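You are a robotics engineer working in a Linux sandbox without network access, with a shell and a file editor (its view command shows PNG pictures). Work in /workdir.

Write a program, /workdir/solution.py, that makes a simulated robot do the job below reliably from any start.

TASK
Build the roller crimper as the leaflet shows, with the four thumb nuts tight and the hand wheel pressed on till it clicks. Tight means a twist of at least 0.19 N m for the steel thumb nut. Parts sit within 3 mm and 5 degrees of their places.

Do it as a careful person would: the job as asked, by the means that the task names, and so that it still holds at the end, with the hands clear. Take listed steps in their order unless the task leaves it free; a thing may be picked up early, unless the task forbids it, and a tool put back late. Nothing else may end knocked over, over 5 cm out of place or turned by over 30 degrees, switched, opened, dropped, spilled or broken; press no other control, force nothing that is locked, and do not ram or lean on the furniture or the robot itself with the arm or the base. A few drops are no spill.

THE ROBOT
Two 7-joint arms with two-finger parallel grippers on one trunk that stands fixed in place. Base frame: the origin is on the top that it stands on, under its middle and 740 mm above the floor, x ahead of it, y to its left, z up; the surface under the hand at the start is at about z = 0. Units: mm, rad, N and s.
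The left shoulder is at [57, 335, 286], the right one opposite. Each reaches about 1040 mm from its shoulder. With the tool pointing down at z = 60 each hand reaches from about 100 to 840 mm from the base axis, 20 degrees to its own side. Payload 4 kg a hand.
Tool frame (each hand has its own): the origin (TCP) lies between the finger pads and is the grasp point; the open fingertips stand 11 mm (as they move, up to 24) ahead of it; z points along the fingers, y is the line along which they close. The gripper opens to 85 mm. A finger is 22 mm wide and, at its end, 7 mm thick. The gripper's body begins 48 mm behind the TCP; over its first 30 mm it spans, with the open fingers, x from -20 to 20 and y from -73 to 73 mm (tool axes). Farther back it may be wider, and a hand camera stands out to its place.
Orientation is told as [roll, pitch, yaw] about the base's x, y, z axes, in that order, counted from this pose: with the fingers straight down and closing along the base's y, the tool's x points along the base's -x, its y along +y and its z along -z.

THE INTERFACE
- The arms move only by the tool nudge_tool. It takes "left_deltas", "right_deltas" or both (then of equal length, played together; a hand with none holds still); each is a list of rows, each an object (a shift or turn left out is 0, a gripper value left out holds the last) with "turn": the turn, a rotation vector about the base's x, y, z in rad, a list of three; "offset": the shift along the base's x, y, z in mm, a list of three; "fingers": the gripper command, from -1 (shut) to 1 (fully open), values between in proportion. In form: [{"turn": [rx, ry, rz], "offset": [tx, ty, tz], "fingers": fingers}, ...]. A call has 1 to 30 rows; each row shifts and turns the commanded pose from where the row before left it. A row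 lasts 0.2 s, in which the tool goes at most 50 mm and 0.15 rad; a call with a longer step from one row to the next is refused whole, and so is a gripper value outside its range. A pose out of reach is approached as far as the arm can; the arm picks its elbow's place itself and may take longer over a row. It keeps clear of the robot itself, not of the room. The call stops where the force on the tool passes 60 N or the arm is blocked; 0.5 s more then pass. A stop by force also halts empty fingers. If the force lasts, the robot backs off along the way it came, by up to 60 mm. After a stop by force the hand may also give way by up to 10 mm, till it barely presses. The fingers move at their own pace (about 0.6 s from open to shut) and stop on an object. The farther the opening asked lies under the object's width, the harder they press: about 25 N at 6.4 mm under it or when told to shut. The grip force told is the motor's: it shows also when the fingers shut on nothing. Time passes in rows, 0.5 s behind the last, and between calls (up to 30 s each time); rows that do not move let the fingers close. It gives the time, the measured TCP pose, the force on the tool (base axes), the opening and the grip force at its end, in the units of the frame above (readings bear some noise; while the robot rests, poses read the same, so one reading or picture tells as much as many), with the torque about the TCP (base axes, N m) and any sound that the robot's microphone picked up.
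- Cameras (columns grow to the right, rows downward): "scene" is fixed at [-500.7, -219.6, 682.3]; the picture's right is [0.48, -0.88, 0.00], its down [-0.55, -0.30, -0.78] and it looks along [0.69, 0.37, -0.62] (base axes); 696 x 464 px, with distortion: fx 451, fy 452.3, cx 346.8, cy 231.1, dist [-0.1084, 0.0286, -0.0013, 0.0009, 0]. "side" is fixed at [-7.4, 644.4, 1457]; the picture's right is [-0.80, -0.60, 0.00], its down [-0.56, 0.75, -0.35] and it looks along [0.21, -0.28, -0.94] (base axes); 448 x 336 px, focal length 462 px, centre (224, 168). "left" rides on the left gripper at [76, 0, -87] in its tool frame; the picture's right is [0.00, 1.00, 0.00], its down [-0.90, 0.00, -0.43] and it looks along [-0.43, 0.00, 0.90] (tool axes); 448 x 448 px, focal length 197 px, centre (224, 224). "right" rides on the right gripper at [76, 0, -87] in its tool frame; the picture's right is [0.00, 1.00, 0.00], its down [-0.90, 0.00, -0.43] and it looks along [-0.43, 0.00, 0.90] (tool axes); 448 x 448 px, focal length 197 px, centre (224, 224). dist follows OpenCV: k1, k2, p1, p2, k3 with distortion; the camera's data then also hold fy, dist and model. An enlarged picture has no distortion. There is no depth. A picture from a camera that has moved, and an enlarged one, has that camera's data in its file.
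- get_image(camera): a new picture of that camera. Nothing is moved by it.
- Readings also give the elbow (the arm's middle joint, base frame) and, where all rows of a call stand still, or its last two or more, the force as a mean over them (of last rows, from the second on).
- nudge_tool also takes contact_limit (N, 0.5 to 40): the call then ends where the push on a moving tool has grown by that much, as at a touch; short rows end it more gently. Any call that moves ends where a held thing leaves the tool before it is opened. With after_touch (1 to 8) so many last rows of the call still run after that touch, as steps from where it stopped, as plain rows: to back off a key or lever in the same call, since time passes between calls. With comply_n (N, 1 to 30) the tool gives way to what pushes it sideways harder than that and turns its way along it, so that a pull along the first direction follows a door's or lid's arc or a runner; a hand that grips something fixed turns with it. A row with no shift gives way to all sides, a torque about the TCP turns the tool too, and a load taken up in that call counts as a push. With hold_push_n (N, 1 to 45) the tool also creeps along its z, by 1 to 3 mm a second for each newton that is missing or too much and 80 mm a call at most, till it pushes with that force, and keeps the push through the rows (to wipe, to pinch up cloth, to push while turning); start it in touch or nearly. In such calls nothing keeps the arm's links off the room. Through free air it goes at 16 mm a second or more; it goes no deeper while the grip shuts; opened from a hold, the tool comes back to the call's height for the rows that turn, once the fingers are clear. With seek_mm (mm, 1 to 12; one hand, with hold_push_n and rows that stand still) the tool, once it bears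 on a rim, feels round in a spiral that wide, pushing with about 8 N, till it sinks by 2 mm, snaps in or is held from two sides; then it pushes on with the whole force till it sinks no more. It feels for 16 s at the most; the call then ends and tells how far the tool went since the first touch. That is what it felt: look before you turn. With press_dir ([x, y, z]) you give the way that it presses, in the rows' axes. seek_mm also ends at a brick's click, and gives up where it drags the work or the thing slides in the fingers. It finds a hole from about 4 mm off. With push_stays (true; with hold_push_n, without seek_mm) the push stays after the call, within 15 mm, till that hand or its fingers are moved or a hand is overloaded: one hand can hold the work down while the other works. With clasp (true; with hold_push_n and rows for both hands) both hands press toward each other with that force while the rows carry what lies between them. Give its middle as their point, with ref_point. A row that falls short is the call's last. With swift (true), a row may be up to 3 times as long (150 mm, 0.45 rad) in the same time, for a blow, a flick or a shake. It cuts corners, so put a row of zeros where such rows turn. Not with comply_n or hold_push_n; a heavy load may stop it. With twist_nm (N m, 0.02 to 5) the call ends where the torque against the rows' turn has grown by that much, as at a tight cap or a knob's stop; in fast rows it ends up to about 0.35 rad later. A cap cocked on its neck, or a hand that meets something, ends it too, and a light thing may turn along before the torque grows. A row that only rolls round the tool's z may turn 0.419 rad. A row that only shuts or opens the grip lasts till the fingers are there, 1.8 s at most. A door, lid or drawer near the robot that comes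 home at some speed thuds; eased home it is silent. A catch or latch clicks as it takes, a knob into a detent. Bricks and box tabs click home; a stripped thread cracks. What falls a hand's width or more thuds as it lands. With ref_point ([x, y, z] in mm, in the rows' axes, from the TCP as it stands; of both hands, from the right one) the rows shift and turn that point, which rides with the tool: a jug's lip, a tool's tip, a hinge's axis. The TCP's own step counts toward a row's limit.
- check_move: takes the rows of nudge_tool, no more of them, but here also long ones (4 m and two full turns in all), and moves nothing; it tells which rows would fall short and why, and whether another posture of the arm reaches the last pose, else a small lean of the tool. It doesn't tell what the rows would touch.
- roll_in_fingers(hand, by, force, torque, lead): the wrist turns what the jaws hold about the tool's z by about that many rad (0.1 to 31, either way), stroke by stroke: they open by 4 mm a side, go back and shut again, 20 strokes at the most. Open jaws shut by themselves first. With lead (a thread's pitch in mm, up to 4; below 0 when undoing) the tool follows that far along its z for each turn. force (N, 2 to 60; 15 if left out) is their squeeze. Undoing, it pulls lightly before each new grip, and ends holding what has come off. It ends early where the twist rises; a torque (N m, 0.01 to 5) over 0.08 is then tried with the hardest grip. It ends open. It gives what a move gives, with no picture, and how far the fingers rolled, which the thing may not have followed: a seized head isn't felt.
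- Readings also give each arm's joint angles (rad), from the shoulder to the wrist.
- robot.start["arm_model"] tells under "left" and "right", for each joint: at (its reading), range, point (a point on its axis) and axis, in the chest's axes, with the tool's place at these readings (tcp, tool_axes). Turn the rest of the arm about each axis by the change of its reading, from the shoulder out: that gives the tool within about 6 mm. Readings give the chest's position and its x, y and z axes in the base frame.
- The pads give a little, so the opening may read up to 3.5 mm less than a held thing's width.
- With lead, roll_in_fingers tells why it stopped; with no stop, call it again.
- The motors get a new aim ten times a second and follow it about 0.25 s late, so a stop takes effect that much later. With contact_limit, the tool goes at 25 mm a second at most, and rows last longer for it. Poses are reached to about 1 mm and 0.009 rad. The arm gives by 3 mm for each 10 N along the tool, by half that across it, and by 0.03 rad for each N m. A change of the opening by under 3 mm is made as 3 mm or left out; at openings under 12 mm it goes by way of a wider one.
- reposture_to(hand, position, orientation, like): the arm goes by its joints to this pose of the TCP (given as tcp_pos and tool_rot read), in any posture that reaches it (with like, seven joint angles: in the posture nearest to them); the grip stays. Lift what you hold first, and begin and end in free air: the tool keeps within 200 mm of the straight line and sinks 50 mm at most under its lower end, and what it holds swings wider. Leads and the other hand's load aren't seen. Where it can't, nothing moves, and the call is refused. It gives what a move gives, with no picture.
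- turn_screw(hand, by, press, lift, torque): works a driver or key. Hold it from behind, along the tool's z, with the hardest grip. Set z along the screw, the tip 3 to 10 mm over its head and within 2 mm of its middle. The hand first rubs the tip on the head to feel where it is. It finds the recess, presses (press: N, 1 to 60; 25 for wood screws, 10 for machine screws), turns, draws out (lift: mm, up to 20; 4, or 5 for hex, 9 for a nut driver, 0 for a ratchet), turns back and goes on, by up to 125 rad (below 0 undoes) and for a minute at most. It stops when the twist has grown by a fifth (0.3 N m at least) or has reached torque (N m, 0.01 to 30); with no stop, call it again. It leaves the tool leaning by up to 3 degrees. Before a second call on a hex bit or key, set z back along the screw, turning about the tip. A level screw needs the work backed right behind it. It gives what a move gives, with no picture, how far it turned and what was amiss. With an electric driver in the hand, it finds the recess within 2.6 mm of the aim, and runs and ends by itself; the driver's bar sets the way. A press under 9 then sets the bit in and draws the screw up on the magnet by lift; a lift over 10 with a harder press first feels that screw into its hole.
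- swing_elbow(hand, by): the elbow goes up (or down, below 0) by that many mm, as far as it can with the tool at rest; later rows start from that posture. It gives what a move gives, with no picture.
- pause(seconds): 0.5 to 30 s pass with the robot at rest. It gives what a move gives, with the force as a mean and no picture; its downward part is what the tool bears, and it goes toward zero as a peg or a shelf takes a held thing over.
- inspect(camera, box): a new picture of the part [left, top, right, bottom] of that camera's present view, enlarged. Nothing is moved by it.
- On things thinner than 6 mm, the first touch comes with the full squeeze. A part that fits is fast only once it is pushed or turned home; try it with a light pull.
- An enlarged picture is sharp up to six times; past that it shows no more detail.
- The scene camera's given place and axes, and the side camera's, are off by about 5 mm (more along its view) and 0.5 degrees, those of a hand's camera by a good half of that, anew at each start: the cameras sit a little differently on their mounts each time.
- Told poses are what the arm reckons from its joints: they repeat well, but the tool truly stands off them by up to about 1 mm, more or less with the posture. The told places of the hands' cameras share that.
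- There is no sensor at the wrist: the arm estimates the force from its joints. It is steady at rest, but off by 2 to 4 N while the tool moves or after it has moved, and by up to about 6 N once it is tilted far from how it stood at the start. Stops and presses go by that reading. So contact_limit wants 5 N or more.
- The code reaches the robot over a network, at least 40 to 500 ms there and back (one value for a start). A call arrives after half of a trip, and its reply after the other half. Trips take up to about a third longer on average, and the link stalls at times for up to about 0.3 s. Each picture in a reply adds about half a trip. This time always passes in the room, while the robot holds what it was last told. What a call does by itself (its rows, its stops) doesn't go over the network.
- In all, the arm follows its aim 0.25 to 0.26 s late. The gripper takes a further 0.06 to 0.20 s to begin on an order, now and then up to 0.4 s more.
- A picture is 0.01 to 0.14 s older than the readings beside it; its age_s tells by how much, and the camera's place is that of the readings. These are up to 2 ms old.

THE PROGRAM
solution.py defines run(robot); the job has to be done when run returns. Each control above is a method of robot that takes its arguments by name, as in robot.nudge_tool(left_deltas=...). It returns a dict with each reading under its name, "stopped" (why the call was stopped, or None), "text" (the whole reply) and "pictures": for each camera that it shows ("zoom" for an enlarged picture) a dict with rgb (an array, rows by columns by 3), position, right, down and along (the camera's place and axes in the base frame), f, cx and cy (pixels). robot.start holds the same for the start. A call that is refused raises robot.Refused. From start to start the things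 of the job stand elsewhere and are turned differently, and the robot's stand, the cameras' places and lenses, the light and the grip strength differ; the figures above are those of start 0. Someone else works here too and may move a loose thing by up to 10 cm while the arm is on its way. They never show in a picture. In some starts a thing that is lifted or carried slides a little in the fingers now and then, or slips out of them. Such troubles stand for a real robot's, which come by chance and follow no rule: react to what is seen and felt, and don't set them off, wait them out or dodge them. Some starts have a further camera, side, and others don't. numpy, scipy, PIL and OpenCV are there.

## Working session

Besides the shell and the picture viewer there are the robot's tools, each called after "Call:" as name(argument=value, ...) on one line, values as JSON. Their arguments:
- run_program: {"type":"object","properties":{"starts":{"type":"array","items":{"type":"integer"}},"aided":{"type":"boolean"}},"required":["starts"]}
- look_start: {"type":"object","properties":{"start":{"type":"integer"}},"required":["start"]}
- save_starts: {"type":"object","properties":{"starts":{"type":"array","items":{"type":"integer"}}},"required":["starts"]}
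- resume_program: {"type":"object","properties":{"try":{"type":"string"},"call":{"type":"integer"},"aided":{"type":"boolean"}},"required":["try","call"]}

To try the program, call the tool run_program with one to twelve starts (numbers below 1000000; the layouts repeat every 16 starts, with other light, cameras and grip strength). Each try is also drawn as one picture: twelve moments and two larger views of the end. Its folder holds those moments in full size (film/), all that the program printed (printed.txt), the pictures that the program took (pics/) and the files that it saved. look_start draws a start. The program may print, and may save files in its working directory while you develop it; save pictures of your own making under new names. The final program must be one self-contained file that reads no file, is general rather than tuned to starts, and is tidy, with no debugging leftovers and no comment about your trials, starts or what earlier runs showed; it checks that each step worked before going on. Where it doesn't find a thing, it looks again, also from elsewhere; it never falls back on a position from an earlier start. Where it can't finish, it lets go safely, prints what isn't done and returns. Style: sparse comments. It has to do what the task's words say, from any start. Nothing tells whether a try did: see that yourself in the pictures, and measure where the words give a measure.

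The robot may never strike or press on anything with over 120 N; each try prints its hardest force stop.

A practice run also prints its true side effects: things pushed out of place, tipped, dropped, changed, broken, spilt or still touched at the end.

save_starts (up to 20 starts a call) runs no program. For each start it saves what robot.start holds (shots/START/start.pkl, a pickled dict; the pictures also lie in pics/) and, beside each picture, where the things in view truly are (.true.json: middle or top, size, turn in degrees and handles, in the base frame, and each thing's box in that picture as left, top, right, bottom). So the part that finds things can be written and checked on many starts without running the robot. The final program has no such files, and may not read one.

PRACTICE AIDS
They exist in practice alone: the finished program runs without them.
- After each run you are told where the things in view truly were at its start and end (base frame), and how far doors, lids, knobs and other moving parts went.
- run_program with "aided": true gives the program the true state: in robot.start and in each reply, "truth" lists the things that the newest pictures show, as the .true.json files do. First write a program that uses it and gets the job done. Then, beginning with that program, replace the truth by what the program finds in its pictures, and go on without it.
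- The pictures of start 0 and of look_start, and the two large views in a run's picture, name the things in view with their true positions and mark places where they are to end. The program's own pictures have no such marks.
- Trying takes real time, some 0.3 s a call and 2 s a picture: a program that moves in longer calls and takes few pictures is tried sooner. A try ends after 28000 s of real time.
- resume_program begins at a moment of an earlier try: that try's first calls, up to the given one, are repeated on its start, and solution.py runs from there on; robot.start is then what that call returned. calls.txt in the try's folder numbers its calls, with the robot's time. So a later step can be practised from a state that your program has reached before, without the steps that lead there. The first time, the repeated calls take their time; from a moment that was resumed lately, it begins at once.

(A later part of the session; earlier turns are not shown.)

```bash
cd /workdir && cat src/10_base.py src/20_parts.py
```

```text
"""Builds the roller crimper of the leaflet with two arms and their hand cameras.

Poses are 4 x 4 matrices in mm. The plate's frame has its origin on the table under the middle of
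the four studs, x toward the hand wheel's end and y toward the leaflet.
"""
import itertools
from collections import namedtuple
from contextlib import contextmanager, suppress
from dataclasses import dataclass
from functools import cached_property, lru_cache

import cv2
import numpy as np
from scipy.sparse.csgraph import dijkstra
from scipy.spatial.transform import Rotation

inv = np.linalg.inv
norm = np.linalg.norm
EX, EY, EZ = np.eye(3)
CLOCK = np.arange(12) * np.pi / 6


class Trouble(Exception):
    """A step did not work."""


class Astray(Trouble):
    """A part is not where it should be; place is where it was last."""

    def __init__(self, message, place):
        super().__init__(message)
        self.place = place


class Lost(Trouble):
    """A part is nowhere to be seen, or out of reach."""


# ---------------------------------------------------------------- geometry

def pose(p=(0, 0, 0), R=np.eye(3)):
    T = np.eye(4)
    T[:3, :3], T[:3, 3] = R, p
    return T


def shift(x=0., y=0., z=0.):
    return pose((x, y, z))


def turn(vector):
    return pose(R=cv2.Rodrigues(np.array(vector, float))[0])


def twist(x):
    return pose(x[:3]) @ turn(x[3:])


def rotvec(T):
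    return Rotation.from_matrix(T[:3, :3]).as_rotvec()


def carry(T, points):
    return np.asarray(points, float) @ T[:3, :3].T + T[:3, 3]


def unit(v):
    return v / np.maximum(norm(v, axis=-1, keepdims=True), 1e-9)


def ramp(v, low, high):
    return np.clip((v - low) / (high - low), 0, 1)


def about(point, T):
    """The motion T with its turn taken about a point."""
    return pose(point) @ T @ pose(-np.asarray(point))


def gap(A, B):
    """Distance and angle between two poses."""
    return norm(A[:3, 3] - B[:3, 3]), norm(rotvec(A @ inv(B)))


def blend(A, B, k):
    R = turn(k * rotvec(B @ inv(A)))[:3, :3] @ A[:3, :3]
    return pose(A[:3, 3] + k * (B[:3, 3] - A[:3, 3]), R)


def grid(*axes):
    return np.stack(np.meshgrid(*axes, indexing='ij'), -1).reshape(-1, len(axes)).astype(float)


# A solid is (pose, half sizes, radius of the edges along its z): a box or a cylinder.

def box(centre, half, radius=0.):
    return pose(centre), np.array(half, float), radius


def rod(a, b, radius):
    a, b = np.array(a, float), np.array(b, float)
    z = unit(b - a)
    x = unit(np.cross(EY if abs(z[1]) < .9 else EX, z))
    T = pose((a + b) / 2, np.column_stack([x, np.cross(z, x), z]))
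    return T, np.array([radius, radius, norm(b - a) / 2]), radius


def moved(T, solids):
    return [(T @ S, half, radius) for S, half, radius in solids]


def depths(local, half, radius):
    """Signed distances to a solid of points in its own frame."""
    x, y, z = np.moveaxis(np.abs(local) - half, -1, 0)
    x, y = x + radius, y + radius
    side = np.sqrt(np.maximum(x, 0) ** 2 + np.maximum(y, 0) ** 2) + np.minimum(np.maximum(x, y), 0) - radius
    return np.sqrt(np.maximum(side, 0) ** 2 + np.maximum(z, 0) ** 2) + np.minimum(np.maximum(side, z), 0)


def distance(solids, points):
    """Signed distance from each point to the nearest solid."""
    return np.min([depths((points - T[:3, 3]) @ T[:3, :3], half, radius) for T, half, radius in solids], 0)


def hidden(solids, eye, points, grow=0.):
    """Which points have a solid between them and the eye."""
    out = np.zeros(len(points), bool)
    for T, half, radius in solids:
        o, d = (eye - T[:3, 3]) @ T[:3, :3], (points - eye) @ T[:3, :3] + 1e-9
        a, b = (-half - grow - o) / d, (half + grow - o) / d
        near, far = np.minimum(a, b), np.maximum(a, b)
        near, far = np.maximum(near.max(1), 0), np.minimum(far.min(1), 1)
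        hit = near < far
        if radius:
            k = np.clip(-(d[:, :2] @ o[:2]) / (d[:, :2] ** 2).sum(1), near, far)
            hit &= norm(o[:2] + k[:, None] * d[:, :2], axis=1) < radius + grow
        out |= hit
    return out


def at_height(ray, z):
    """Where a line of sight (origin, direction) is at this height."""
    origin, way = ray
    return origin + np.multiply.outer((z - origin[2]) / way[2], way)


def hull_points(solid, grow=0.):
    T, half, radius = solid
    if not radius:
        return carry(T, grid(*[(-h, h) for h in half + grow]))
    angles, r, h = np.arange(16) * np.pi / 8, radius + grow, half[2] + grow
    return carry(T, [(r * np.cos(a), r * np.sin(a), z) for a in angles for z in (-h, h)])


def beads(solids):
    """Spheres (x, y, z, r) that fill the solids."""
    out = []
    for T, half, radius in solids:
        r = radius if radius and half[2] > radius / 3 else min(half.min(), 14)
        spans = np.maximum(half - r, 0)
        points = grid(*[np.linspace(-s, s, int(np.ceil(2 * s / max(r, 6) - .15)) + 1) if s > 1 else [0]
                        for s in spans])
        out.append(np.c_[carry(T, points), np.full(len(points), r)])
    return np.vstack(out)


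def spacing(solids, spheres, T=np.eye(4)):
    """The least gap between the solids and the spheres, these carried by T."""
    frames, halves, radii = (np.array(column) for column in zip(*solids))
    points, sizes = carry(T, spheres[:, :3]), spheres[:, 3]
    middle = points.mean(0)
    bounds = depths(np.einsum('ni,nij->nj', middle - frames[:, :3, 3], frames[:, :3, :3]), halves, radii)
    bounds -= (norm(points - middle, axis=1) + sizes).max()
    low, high = (points - sizes[:, None]).min(0), (points + sizes[:, None]).max(0)
    outside = np.abs(frames[:, :3, 3] - (low + high) / 2) - (high - low) / 2 - \
        np.einsum('nij,nj->ni', np.abs(frames[:, :3, :3]), halves)
    bounds, least = np.maximum(bounds, outside.max(1)), np.inf
    for i in np.argsort(bounds):
        if bounds[i] >= least:
            break
        least = min(least, (depths((points - frames[i, :3, 3]) @ frames[i, :3, :3], halves[i], radii[i]) - sizes).min())
    return least


# ---------------------------------------------------------------- the robot's build

DOWN = pose(R=np.diag([-1., 1, -1]))
UPPER_ARM, FOREARM, WRIST = 420.8, 314.3, 309.5
SHOULDERS = {'left': np.array([60, 330, 285.8]), 'right': np.array([60, -330, 285.8])}
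JOINT_SIGNS = {'left': np.array([-1, 1, 1, 1, 1, 1, 1]), 'right': np.array([1, 1, -1, 1, -1, 1, -1])}
JOINT_LIMITS = np.array([2.95, 2.1, 3, 2.47, 2, 1.98, 2.8])
LENS = pose((76.4, 0, -86.8), np.column_stack([EY, unit(np.array([-.9028, 0, -.43])),
                                               unit(np.array([-.43, 0, .9028]))]))
FOCAL, PIXELS = 196.6, 448
POST = [rod((0, 0, 0), (0, 0, 92), 49), box((-18, 0, 101), (96, 31, 14)), rod((-82, 0, 88), (-82, 0, 128), 33),
        rod((0, 0, 110), (-170, 0, 730), 19), rod((-168, 0, 720), (-168, 0, 890), 23),
        box((-130, 0, 850), (70, 110, 65))]


def column(side):
    x, y, z = SHOULDERS[side]
    return [rod((x, y, 0), (x, y, z + 45), 47), box((x - 40, y, 45), (18, 30, 45))]


def fingertip(width):
    """How far the fingertips stand ahead of the TCP."""
    return np.interp(width, [0, 17, 30, 42, 53, 64, 75, 85], [24, 24.3, 23.6, 22.4, 20.6, 18.1, 14.8, 11])


def fingers(width):
    tip, w = fingertip(width), width / 2
    solids = [box((0, 0, -76), (20, 42, 28))]
    for s in (-1, 1):
        solids += [box((0, s * (w + 3.5), tip - 19), (11, 3.5, 19)), box((0, s * (w + 8), tip - 25), (9, 5.5, 19)),
                   box((0, s * (w + 16), tip - 52), (14, 16, 11)),
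                   box((0, s * (46 + .13 * width), -68), (14, 19, 24))]
        root, end = np.array([0, 13.2 * s, -77.5]), np.array([0, s * (w + 7.7), tip - 44.5])
        solids.append((pose((root + end) / 2, np.column_stack([EX, np.cross(unit(end - root), EX), unit(end - root)])),
                       np.array([19.5, 6, norm(end - root) / 2 + 6]), 0))
    return solids


def gripper(width):
    return fingers(width) + [
        rod((0, 0, -102), (0, 0, -178), 38), box((-42, 0, -101), (13, 13, 19)), box((80, 0, -99), (19, 14, 19)),
        box((52, 0, -114), (16, 9, 9)), rod((0, 0, -140), (0, 0, -355), 46), box((52, 0, -172), (28, 46, 24))]


@lru_cache(None)
def hand(width, corners=False):
    """The gripper as spheres, and as points at the corners of its fingers."""
    points = np.vstack([hull_points(solid) for solid in fingers(width)[1:]])
    return np.r_[beads(gripper(width)), np.c_[points, np.zeros(len(points))][:None if corners else 0]]


def joints(side, T):
    """Joint angles for a tool pose with the elbow up, or None out of reach."""
    w = T[:3, 3] - WRIST * T[:3, 2] - SHOULDERS[side]
    bend = (w @ w - UPPER_ARM ** 2 - FOREARM ** 2) / (2 * UPPER_ARM * FOREARM)
    if abs(bend) > .95:
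        return None
    q1, q4 = np.arctan2(w[1], w[0]), np.arccos(bend)
    q2 = np.arctan2(norm(w[:2]), w[2]) - np.arctan2(FOREARM * np.sin(q4), UPPER_ARM + FOREARM * bend)
    M = inv(turn(q1 * EZ) @ turn((q2 + q4) * EY)) @ T
    s = 1 if M[0, 2] >= 0 else -1
    return np.array([q1, q2, 0, q4, np.arctan2(s * M[1, 2], s * M[0, 2]), s * np.arccos(np.clip(M[2, 2], -1, 1)),
                     np.arctan2(-s * M[2, 1], s * M[2, 0])])


def in_reach(q):
    return q is not None and (np.abs(q) <= JOINT_LIMITS).all()


def chain(side, q):
    """Elbow and tool pose at these joint angles."""
    A = pose(SHOULDERS[side]) @ turn(q[0] * EZ) @ turn(q[1] * EY) @ turn(q[2] * EZ) @ shift(z=UPPER_ARM)
    B = A @ turn(q[3] * EY) @ shift(z=FOREARM) @ turn(q[4] * EZ) @ turn(q[5] * EY)
    return A[:3, 3], B @ turn((q[6] + np.pi) * EZ) @ shift(z=WRIST)


def links(side, elbow, T):
    wrist = T[:3, 3] - WRIST * T[:3, 2]
    return [rod(SHOULDERS[side], elbow + 45 * unit(elbow - SHOULDERS[side]), 55), rod(elbow, wrist, 50)]


# ---------------------------------------------------------------- the kit

PLATE_TOP, STUD_TOP, PIN_TOP, STUB_END = 10., 122., 24., 156.
STUDS = [(x, y) for x in (-122, 122) for y in (-25, 25)]
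PINS = [(-70, -54), (70, -54), (-50, 45), (50, 45)]
TABLETOP = box((0, 0, -50), (2000, 2000, 50))
SLAB = box((0, 0, PLATE_TOP / 2), (145, 75, PLATE_TOP / 2))
PEGS = [rod((x, y, 0), (x, y, top), 3) for places, top in ((STUDS, STUD_TOP), (PINS, PIN_TOP)) for x, y in places]
MARKS = [rod((x, -62, 0), (x, -62, PLATE_TOP), 8) for x in (-30, 0, 30)]
LEAFLET_SIZE, LEAFLET_SLOPE = (420, 297), np.radians(60)
TILTS = (0, .1, -.1, .2, -.2, .3, -.3, .4, -.4, .6, -.6, .8, -.8)


@dataclass(frozen=True)
class Kind:
    """A kind of part, about its middle: x is the length or the lying axis, z is up as it is fitted.

    rest is the height of its middle as it is laid out; bite is how far the fingertips go below its top.
    """
    name: str
    count: int
    form: str
    size: tuple
    colour: str
    rest: float
    bite: float
    holes: tuple = ()
    bore: float = 3.6
    grooves: tuple = ()

    @property
    def half(self):
        return np.array(self.size) / 2

    @property
    def axis(self):
        return EZ if self.form == 'ring' else EX

    @property
    def cradled(self):
        return self.form in ('roller', 'wheel')

    def solids(self):
        if self.form == 'bar':
            return [box((0, 0, 0), self.half)]
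        return [rod(a * self.axis, b * self.axis, r) for a, b, r in self.sections()]

    def symmetries(self):
        count = 18 if self.form == 'ring' else 1 if self is DRIVE or self is WHEEL else 2
        return [turn(2 * np.pi * i / count * EZ) for i in range(count)]

    def depth(self, direction, start=0.):
        """How far its surface is from its middle, or from start, in one of its own directions."""
        k = np.arange(0, 120, .1)
        return k[np.argmax(distance(self.solids(), start + k[:, None] * direction) > -.01)]

    def face(self, up):
        """Of its own directions that can point up while it rests, the nearest to this one."""
        if self.form == 'bar':
            return np.sign(up) * (np.arange(3) == np.abs(up).argmax())
        along = up @ self.axis
        return np.sign(along) * self.axis if abs(along) > .7 else unit(up - along * self.axis)

    def turns(self, up):
        """How many quarter turns in the hand set it the right way up, when this direction points up."""
        x, y, z = self.face(up)
        if self.cradled:
            return int(abs(x) > .5)
        return 0 if z > .5 else 2 if z < -.5 or (abs(y) > .5 and self.size[0] > 70) else 1

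    def laid(self, T, level=0., up=None):
        """The pose nearest to T in which it rests on a level."""
        up = self.face(T[2, :3] if up is None else up)
        now = T[:3, :3] @ up
        R = turn(np.arccos(np.clip(now[2], -1, 1)) * unit(np.cross(now, EZ))) @ pose(R=T[:3, :3])
        return shift(*T[:2, 3], level + self.depth(-up)) @ R

    def tidy(self, T):
        """The same pose, with a roller or wheel spun about its axis till its z points up."""
        return T @ turn(-np.arctan2(T[2, 1], T[2, 2]) * EX) if self.cradled and abs(T[2, 0]) < .9 else T

    def outline(self, eye):
        return part_outline(self, eye)

    def sections(self):
        """The cylinders of a round part as (from, to, radius), the main one first."""
        x, y, z = self.half
        if self is NUT:
            return [(-3.4, z, y), (-z, 0, 7.8)]
        if self.form != 'roller':
            return [(-x, x, y)]
        shaft = [(x, 136, 5), (136, 145, 8), (145, STUB_END, 5)] if self.colour == 'gold' else [(x, 136, 5)]
        return [(-x, x, y), (-136, -x, 5)] + shaft


LOWER = Kind('lower bearing block', 2, 'bar', (70, 18, 26), 'black', 13, 12.5, (-25, 25), grooves=(1,))
DOUBLE = Kind('double bearing block', 2, 'bar', (70, 18, 30), 'white', 15, 11.5, (-25, 25), grooves=(1, -1))
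CAP = Kind('bearing cap', 2, 'bar', (70, 18, 28), 'red', 14, 10.5, (-25, 25), grooves=(-1,))
TABLE = Kind('feed table', 1, 'bar', (200, 36, 40), 'wood', 20, 12, (-70, 70), 4.4)
STOP = Kind('depth stop', 1, 'bar', (160, 18, 52), 'blue', 26, 16, (-50, 50), 4.6)
BUSH = Kind('spring bush', 4, 'ring', (16, 16, 16), 'yellow', 8, 13, (0,))
NUT = Kind('thumb nut', 4, 'ring', (25, 25, 14), 'steel', 7, 11.5, (0,), 3.3)
PLAIN = Kind('plain roller', 1, 'roller', (220, 30.5, 30.5), 'steel', 23.3, 23)
DRIVE = Kind('drive roller', 1, 'roller', (220, 30.5, 30.5), 'gold', 23.3, 23)
WHEEL = Kind('hand wheel', 1, 'wheel', (23.6, 46.2, 46.2), 'black', 30.3, 33)
CRADLE = Kind('roller cradle', 2, 'bar', (158, 34, 14), 'wood', 7, 0)
SADDLE = Kind('wheel cradle', 1, 'bar', (32, 42, 14), 'wood', 7, 0)


def block_seats(z):
    return [shift(x, 0, PLATE_TOP + z) @ turn(np.pi / 2 * EZ) for x in (-122, 122)]


def ring_seats(z):
    return [shift(x, y, PLATE_TOP + z) for x, y in STUDS]


# The leaflet's steps in their order, with the seats in the plate's frame.
SEATS = {LOWER: block_seats(13), PLAIN: [shift(z=PLATE_TOP + 26)], DOUBLE: block_seats(41),
         DRIVE: [shift(z=PLATE_TOP + 56)], CAP: block_seats(70), BUSH: ring_seats(92), NUT: ring_seats(107),
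         WHEEL: [shift(156, 0, PLATE_TOP + 56)], TABLE: [shift(0, -54, PLATE_TOP + 20)],
         STOP: [shift(0, 45, PLATE_TOP + 26)]}


@dataclass(eq=False)
class Part:
    kind: Kind
    pose: np.ndarray
    score: float = 1.
    askew: bool = False

    @property
    def upright(self):
        return not self.askew and not self.kind.turns(self.pose[2, :3])

    def solids(self):
        return moved(self.pose, self.kind.solids())

    def cradle(self):
        kind = SADDLE if self.kind is WHEEL else CRADLE
        return Part(kind, kind.laid(self.pose, 0, EZ))

    def overlaps(self, other):
        if gap(self.pose, other.pose)[0] > self.kind.half[0] + other.kind.half[0] + 20:
            return False
        return spacing(self.solids()[:1], beads(other.solids()[:1])) < -1


def closing_lines(kind, up):
    """Directions in the part's frame along which the fingers could close on it."""
    if kind.form == 'bar':
        lines = [*np.eye(3), *-np.eye(3)]
    else:
        along = abs(up @ kind.axis)
        side = unit(np.cross(up, kind.axis)) if along < .99 else EY
        count = 24 if along > .7 else 2
        lines = [carry(turn(2 * np.pi * i / count * kind.axis), side) for i in range(count)] + [kind.axis, -kind.axis]
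    return [y for y in lines if kind.depth(y) < 36 and abs(y @ up) < .72]


PADS = grid((-10, -7, -3.5, 0, 3.5, 7, 10), (-.5, .5), np.arange(-33, -2, 3))


def pinches(kind, tip, width):
    """Whether both pads bear on the part, with the fingertips at this pose in its frame."""
    gaps = distance(kind.solids(), carry(tip, PADS * [1, width, 1])).reshape(7, 2, -1)
    return gaps.min() > -1 and (gaps[1:-1].min((0, 2)) < .5).all()


def grasps(part):
    """Ways to hold a part: (tool pose in its frame, width, cost, whether it serves to lift, turn or drag it)."""
    kind, up = part.kind, part.pose[2, :3]
    for y in closing_lines(kind, up):
        z = unit(up - y * (y @ up))
        x = np.cross(y, z)
        frame, options = pose(R=np.column_stack([x, y, z])), []
        long = bool(kind.size[0] > 60 and abs(x[0]) > .5)
        end = kind.half[0] + (13 if kind.form == 'roller' else -12)
        for along in [0, 6, -6, 12, -12] + [24, -24] * long + [end, -end] * (long and kind.size[0] > 100):
            centre = along * (EX if long else x)
            width, top = 2 * kind.depth(y, centre * long), kind.depth(z, centre * long)
            low = -3 if part.askew else max(top - (kind.bite if part.upright else 22), 2.5 - top)
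            for tilt, level in itertools.product(TILTS, {low, max(low, -3), max(low, top - 7)}):
                s, c = np.sin(tilt), np.cos(tilt)
                tip = pose(centre) @ frame @ shift(-16 * s * c, 0, level + 11 * abs(s))
                cost = 3 * abs(tilt) + .25 * (level - low) + min(abs(along) * (.2 if long else .4), 15)
                options.append((tip, tilt, width, cost, 'drag' if abs(along) > 40 else 'lift'))
        for tilt in (.82, .97, 1.12, -.6, -.75):
            side, s, c = np.sign(tilt), np.sin(abs(tilt)), np.cos(tilt)
            if not part.askew and kind.turns(side * x) < kind.turns(up):
                tip = shift(side * (11 * c - min(kind.depth(x) - 2, 12)), 0, 11 * s - min(kind.depth(z) - 2, 12))
                options.append((frame @ tip, tilt, 2 * kind.depth(y), 3 * min(abs(tilt - .9), abs(tilt + .7)), 'turn'))
        for tip, tilt, width, cost, use in options:
            tip = tip @ DOWN @ turn(tilt * EY)
            if pinches(kind, tip, width):
                yield tip @ shift(z=-fingertip(width)), width, cost + 2 * (width > 60) + 4 * abs(y @ up), use
```

```bash
cd /workdir && cat src/30_vision.py
```

```text
# ---------------------------------------------------------------- pictures and outlines

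def tints(rgb):
    """Redness, blueness and brightness, all as logarithms; colours that glare has bleached are restored."""
    r, g, b = np.moveaxis(np.log(rgb + 8), -1, 0)
    glare = ramp(rgb[..., 1], 195, 255) ** 2
    return np.stack([(1 + 2.2 * glare) * (r - g), (1 + 2.2 * glare) * (b - g), g + .4 * glare], -1)


def table_tint(pictures):
    t = np.vstack([tints(p['rgb'][::3, ::3].astype(np.float32)).reshape(-1, 3) for p in pictures])
    brown = (t[:, 0] > .11) & (t[:, 0] < .4) & (t[:, 1] > -.42) & (t[:, 1] < -.05) & (t[:, 2] > 4.1)
    return np.median(t[brown] if brown.sum() > 200 else t, 0)


class View:
    """A picture with its camera; blind lists the solids that are known to stand in the way."""

    def __init__(self, picture, table, mount=np.eye(4), blind=()):
        self.rgb = np.asarray(picture['rgb'], np.float32)
        axes = np.column_stack([picture['right'], picture['down'], picture['along']])
        self.told = pose(picture['position'], Rotation.from_matrix(axes).as_matrix())
        self.pose = self.told @ mount
        self.f = picture['f']
        self.centre = np.array([picture['cx'], picture['cy']]) - .5
        self.bulge = picture.get('dist', (0, 0))[:2]
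        self.size = np.array(self.rgb.shape[1::-1])
        self.table, self.blind = table, []
        self.hide(blind)

    def hide(self, solids):
        rays = self.rays(grid((0, self.size[0]), (0, self.size[1])))
        middle = unit(rays.sum(0))
        for solid in solids:
            way = solid[0][:3, 3] - self.eye
            spread = np.arccos((rays @ middle).min()) + np.arcsin(min(norm(solid[1]) / norm(way), 1))
            if norm(way) < norm(solid[1]) or np.arccos(unit(way) @ middle) < spread + .05:
                self.blind.append(solid)
        self.__dict__.pop('clear', None)

    @property
    def eye(self):
        return self.pose[:3, 3]

    def project(self, points, camera=None):
        T = self.pose if camera is None else camera
        d = (points - T[:3, 3]) @ T[:3, :3]
        xy = d[..., :2] / np.maximum(d[..., 2:], 1e-2)
        if self.bulge[0]:
            r = np.minimum((xy ** 2).sum(-1, keepdims=True), 2)
            xy = xy * (1 + self.bulge[0] * r + self.bulge[1] * r * r)
        return self.centre + self.f * xy

    def rays(self, uv):
        xy = bent = (uv - self.centre) / self.f
        for _ in range(3):
            r = (xy ** 2).sum(1, keepdims=True)
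            xy = bent / (1 + self.bulge[0] * r + self.bulge[1] * r * r)
        return unit(np.c_[xy, np.ones(len(xy))]) @ self.pose[:3, :3].T

    def on_level(self, uv, z):
        d = self.rays(uv)
        return self.eye + d * (z - self.eye[2]) / np.minimum(d[:, 2:], -1e-3)

    def scale(self, point):
        """Pixels to the millimetre at this point."""
        return self.f / max((point - self.eye) @ self.pose[:3, 2], 1)

    def sees(self, points, grow=.5):
        uv = self.project(points)
        return ((uv > 2) & (uv < self.size - 3)).all(-1) & ~hidden(self.blind, self.eye, points, grow)

    def sample(self, image, uv):
        flat = np.clip(uv, -9, 9999).astype(np.float32).reshape(-1, 2)
        rows = np.pad(flat, ((0, -len(flat) % 256), (0, 0))).reshape(-1, 256, 2)
        out = cv2.remap(image, rows, None, cv2.INTER_LINEAR, borderMode=cv2.BORDER_REPLICATE)
        return out.reshape(-1, *image.shape[2:])[:len(flat)].reshape(*uv.shape[:-1], *image.shape[2:])

    @cached_property
    def colours(self):
        """For each colour, how much each pixel has of it, from 0 to 1."""
        tint = tints(cv2.GaussianBlur(self.rgb, (0, 0), .8)) - self.table.astype(np.float32)
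        a, b, light = np.moveaxis(tint, -1, 0)
        table = ramp(np.abs(a), .1, .06) * ramp(np.abs(b), .15, .1)
        weight, lit = (cv2.blur(cv2.blur(m, (91, 91)), (61, 61)) for m in (table, table * light))
        light = light - lit / (weight + .02)
        green = ramp(-a - b, .15, .25) * ramp(-a, .2, .28) * ramp(b, -.22, -.12)
        grey = ramp(-a, .06, .13) * ramp(a, -.4, -.32) * ramp(np.abs(b - .14), .28, .18) * (1 - green)
        warm = ramp(a, -.35, -.27) * ramp(a, .3, .2)
        dark = ramp(-light, .7, 1) * ramp(np.abs(a + .1), .25, .17) * (1 - green)
        return {'table': table, 'green': green, 'red': ramp(a, .18, .36), 'blue': ramp(-a, .25, .4) * ramp(b, .25, .4),
                'yellow': ramp(-b, .14, .32) * warm, 'gold': ramp(-b, .1, .3) * warm,
                'wood': ramp(-b, .05, .13) * ramp(-b, .75, .55) * warm,
                'mark': ramp(-b, .1, .25) * ramp(light, .1, .3),
                'steel': grey, 'white': grey * ramp(light, -.35, .15),
                'black': np.maximum(grey * ramp(light, .35, .1), dark)}

    @cached_property
    def clear(self):
        return self.free_of(self.blind)

    def free_of(self, solids):
        """One for each pixel that shows none of these solids."""
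        mask = np.zeros(self.size[::-1], np.uint8)
        for solid in solids:
            points = hull_points(solid, 3)
            depth = (points - self.eye) @ self.pose[:3, 2] - 5
            cuts = [a + (b - a) * da / (da - db) for a, da in zip(points, depth) if da > 0
                    for b, db in zip(points[depth < 0], depth[depth < 0])]
            if (depth > 0).any():
                uv = self.project(np.vstack([points[depth > 0], *cuts]))
                cv2.fillConvexPoly(mask, cv2.convexHull(uv.astype(np.int32)), 1)
        mask[[0, -1]] = mask[:, [0, -1]] = 1
        return 1 - mask.astype(np.float32)

    def shows(self, name, points, unseen=0.):
        """The colour's share at points on the table."""
        return self.sample(unseen + (self.colours[name] - unseen) * self.clear, self.project(points))


class Outline:
    """Points along edges. tone is the colour step expected from their left to their right, if any."""

    def __init__(self):
        self.pieces = []

    def add(self, points, tangents, tone=(0, 0, 0), weight=1., keep=True):
        n = len(points)
        rows = np.c_[points, np.broadcast_to(tangents, (n, 3)), np.tile(tone, (n, 1)), np.full(n, weight)]
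        self.pieces.append(rows[np.broadcast_to(keep, n)])

    def line(self, a, b, step, trim=1.5, **options):
        a, b = np.array(a, float), np.array(b, float)
        length = norm(b - a)
        k = np.linspace(trim, length - trim, max(int(length / step), 2))[:, None]
        self.add(a + k * unit(b - a), unit(b - a), **options)

    def ring(self, centre, axis, radius, count, facing=None, **options):
        """A circle, anticlockwise about axis; with facing, only the side that is turned toward that eye."""
        u = unit(np.cross(axis, EY))
        angles = np.arange(count)[:, None] * 2 * np.pi / count
        out = np.cos(angles) * u + np.sin(angles) * np.cross(axis, u)
        points = centre + radius * out
        keep = True if facing is None else (unit(facing - points) * out).sum(1) > .15
        self.add(points, np.cross(axis, out), keep=keep, **options)

    def flanks(self, a, b, radius, eye, *spread, **options):
        """The two lines that bound a cylinder as seen from eye."""
        a, b = np.array(a, float), np.array(b, float)
        axis = unit(b - a)
        toward = eye - a - axis * (axis @ (eye - a))
        if norm(toward) > 1.5 * radius:
            k = radius / norm(toward)
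            for s in (-1, 1):
                out = radius * (k * unit(toward) + s * np.sqrt(1 - k * k) * np.cross(axis, unit(toward)))
                self.line(a + out, b + out, *spread, **options)

    @property
    def weight(self):
        return sum(rows[:, 9].sum() for rows in self.pieces)

    def placed(self, T, view):
        """Points, tangents, tones and weights of what the view can see with the model at T."""
        rows = np.vstack(self.pieces)
        rows = rows[view.sees(carry(T, rows[:, :3]))]
        return rows[:, :3], rows[:, 3:6], rows[:, 6:9], rows[:, 9]


BRIGHTER, GROOVE = (.58, .58, .58), 5.4


def plate_outline(eye):
    out = Outline()
    corners = np.array([(-144.6, -74.7), (144.6, -74.7), (144.6, 74.7), (-144.6, 74.7)])
    for a, b in zip(corners, np.roll(corners, -1, 0)):
        a, b = np.r_[a, PLATE_TOP], np.r_[b, PLATE_TOP]
        if (eye - a) @ np.cross(unit(b - a), EZ) < 5:
            out.line(a, b, 5, 3, tone=(.7, -.7, 0))
    for x in (-30, 0, 30):
        corners = np.array([(x - 9.25, -70.1, PLATE_TOP), (x + 9.25, -70.1, PLATE_TOP), (x, -47.5, PLATE_TOP)])
        for a, b in zip(corners, np.roll(corners, -1, 0)):
            out.line(a, b, 3, 3, tone=(-.85, -.5, 0), weight=1.01)
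    for x, y in PINS:
        out.ring(np.array([x, y, PIN_TOP]), EZ, 3.05, 10, tone=(-.9, -.2, -.4), weight=.5)
    return out


def part_outline(kind, eye):
    out, half = Outline(), kind.half
    if kind.form == 'bar':
        for along, (j, k) in enumerate([(1, 2), (0, 2), (0, 1)]):
            for sj, sk in itertools.product((-1, 1), repeat=2):
                a = -half.copy()
                a[j], a[k] = sj * half[j], sk * half[k]
                b = a + 2 * half * np.eye(3)[along]
                sight = unit(eye - (a + b) / 2)
                low, high = sorted([sj * sight[j], sk * sight[k]])
                if high > 0 and not 0 < low < .1:
                    pieces = [(a, a + 29 * EX), (b - 29 * EX, b)] if along == 0 and sk in kind.grooves else [(a, b)]
                    for piece in pieces:
                        out.line(*piece, max(kind.size[along] / 30, 2), weight=1. if low <= 0 else .7)
        if kind is CRADLE:
            for y in (-8.5, 8.5):
                out.line((-half[0], y, half[2]), (half[0], y, half[2]), 5)
        for s, side in itertools.product(kind.grooves, (-1, 1)):
            if s * eye[2] > half[2] + .2 * norm(eye):
                out.line((GROOVE * side, -9, s * half[2]), (GROOVE * side, 9, s * half[2]), 2)
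            if side * eye[1] > half[1] + .2 * norm(eye):
                a = np.linspace(.3, np.pi - .3, 10)[:, None]
                out.add((0, side * half[1], s * half[2]) + GROOVE * (np.cos(a) * EX - s * np.sin(a) * EZ),
                        np.sin(a) * EX + s * np.cos(a) * EZ, weight=1.5)
    elif kind.form == 'ring':
        for i, (a, b, radius) in enumerate(kind.sections()):
            ends = np.array([a, kind.sections()[0][0] if i else b])[:, None] * EZ
            if not i or eye[2] < .1 * norm(eye):
                out.flanks(*ends, radius, eye, 2, .7, weight=.6)
                for end, side in zip(ends, (-1, 1)):
                    face = side * (eye - end)[2] > .1 * norm(eye)
                    out.ring(end, EZ, radius, 40 - 16 * i, None if face else eye, weight=1. if face else .4)
    elif kind is WHEEL:
        x, radius = half[:2]
        out.flanks(-10 * EX, 10 * EX, radius, eye, 1.5)
        for side in (-1, 1):
            if side * eye[0] > x + .1 * norm(eye):
                out.ring(side * x * EX, EX, radius - 2.1, 50)
                out.ring((x + .75 if side > 0 else -x) * EX, EX, 11.75 if side > 0 else 6.1, 24, weight=1.5)
            else:
                out.ring(side * 10 * EX, EX, radius, 60, eye)
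    else:
        for a, b, radius in kind.sections():
            out.flanks(a * EX, b * EX, radius, eye, max((b - a) / 40, 2))
            for x, s in ((a, -1), (b, 1)):
                if radius > 5 or abs(x) in (136, STUB_END):
                    out.ring(x * EX, EX, radius, int(2 * radius) + 12, None if s * (eye[0] - x) > 10 else eye)
    side = 1 if eye[2] > 0 else -1
    if abs(eye[2]) > half[2] + .2 * norm(eye):
        for x in kind.holes:
            out.ring(np.array([x, 0, side * kind.half[2]]), side * EZ, kind.bore, 20, tone=BRIGHTER, weight=1.5)
    return out


def normals(view, points, tangents, camera=None):
    uv = view.project(points, camera)
    t = unit(view.project(points + .05 * tangents, camera) - uv)
    return uv, np.stack([-t[..., 1], t[..., 0]], -1)


def steps_across(view, uv, n, tones, reach):
    """Where the picture has an edge near each point: offset along n in pixels, and its strength."""
    s = np.arange(-np.ceil(reach) - 3, np.ceil(reach) + 3.1, .5)
    across = uv[:, None] + s[:, None] * n[:, None]
    along = (n[:, ::-1] * [1, -1])[:, None]
    strip = sum(view.sample(view.rgb, across + k * along) for k in (-1.3, 0, 1.3)) / 3
    step, s = strip[:, 4:] - strip[:, :-4], s[2:-2]
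    strength = np.where(tones.any(1)[:, None], np.einsum('nsc,nc->ns', step, tones), norm(step, axis=2))
    best = (strength * (1 - .6 * (s / (reach + 2)) ** 2))[:, 4:-4].argmax(1) + 4
    near = np.take_along_axis(strength, best[:, None] + np.arange(-4, 5), 1)
    share = np.maximum(near - .5 * near[:, 4:5], 0) + 1e-9
    peaked = near[:, 4] >= .9 * near.max(1)
    return s[best] + share @ np.arange(-2, 2.1, .5) / share.sum(1), near[:, 4] * peaked


def edge_equations(view, outline, place, x, reach, free=None):
    """Normal equations that draw an outline onto the picture's edges; place(x) is (model, camera)."""
    T, camera = place(x)
    points, tangents, tones, weights = outline(carry(inv(T), camera[:3, 3])).placed(T, view)
    if len(points) < 8:
        return np.zeros((len(x), len(x))), np.zeros(len(x)), np.zeros(0), weights[:0]
    uv, n = normals(view, carry(T, points), tangents @ T[:3, :3].T, camera)
    offset, strength = steps_across(view, uv, n, tones, reach)
    J = np.zeros((len(uv), len(x)))
    for j in range(len(x)) if free is None else free:
        T, camera = place(x + 1e-4 * np.eye(len(x))[j])
        J[:, j] = ((view.project(carry(T, points), camera) - uv) * n).sum(1) / 1e-4
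    trust = ramp(strength, 3, 14)
    w = weights * trust / (1 + (offset / (.3 * reach + .15)) ** 2) ** 1.5 / .6 ** 2
    return J.T @ (w[:, None] * J), J.T @ (w * offset), ramp(strength, 4, 8) * (np.abs(offset) < 1.5), weights


Fit = namedtuple('Fit', 'pose share weight')


def fit(views, outline, T, spread, reach, axes=np.eye(4), rounds=10):
    """Refines a pose, held back by spread along and about these axes; share tells how many edges were met."""
    frame = pose(T[:3, 3], axes[:3, :3])
    own, x, stiffness = inv(frame) @ T, np.zeros(6), np.diag(1 / np.array(spread, float) ** 2)
    for k in (1, 1, .7, .5, .3, .2, .1, .1, 0, 0)[-rounds:]:
        A, b, met, weights = stiffness.copy(), -stiffness @ x, [], []
        for view in views:
            pixels = max(k * reach * view.scale(T[:3, 3]), 1.5)
            a, c, m, w = edge_equations(view, outline, lambda y: (frame @ twist(y) @ own, view.pose), x, pixels)
            A, b, met, weights = A + a, b + c, np.r_[met, m], np.r_[weights, w]
        x += np.linalg.solve(A, b)
    return Fit(frame @ twist(x) @ own, met @ weights / max(weights.sum(), 25), weights.sum())


def sweep(views, kind, poses, offsets, step):
    """Tries the part's outline at each pose plus each offset; gives the poses that agree best with the views."""
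    grains, found = [], []
    for view in views:
        smooth = cv2.GaussianBlur(view.rgb, (0, 0), 1.2)
        gx, gy = (cv2.Sobel(smooth, -1, *order) / 8 for order in ((1, 0), (0, 1)))
        grain = np.dstack([(gx * gx - gy * gy).sum(2), 2 * (gx * gy).sum(2)]) / \
            ((gx * gx + gy * gy).sum(2, keepdims=True) + 8)
        grains.append(cv2.GaussianBlur(grain, (0, 0), .45 * step * view.scale(poses[0][:3, 3])))
    for T in poses:
        scores = np.zeros(len(offsets))
        for view, grain in zip(views, grains):
            points, tangents, _, weights = kind.outline(carry(inv(T), view.eye)).placed(T, view)
            if len(points) >= 8:
                some = slice(None, None, len(points) // 70 + 1)
                uv, n = normals(view, carry(T, points[some]), tangents[some] @ T[:3, :3].T)
                expected = np.c_[n[:, 0] ** 2 - n[:, 1] ** 2, 2 * n[:, 0] * n[:, 1]] * weights[some, None]
                moves = (view.project(T[:3, 3] + offsets) - view.project(T[:3, 3]))[:, None]
                scores += view.sample(grain, uv + moves).reshape(len(offsets), -1) @ expected.ravel() \
                    / max(weights[some].sum(), 25)
        found.append((scores.max(), shift(*offsets[scores.argmax()]) @ T))
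    return [T for _, T in sorted(found, key=lambda item: -item[0])]
```

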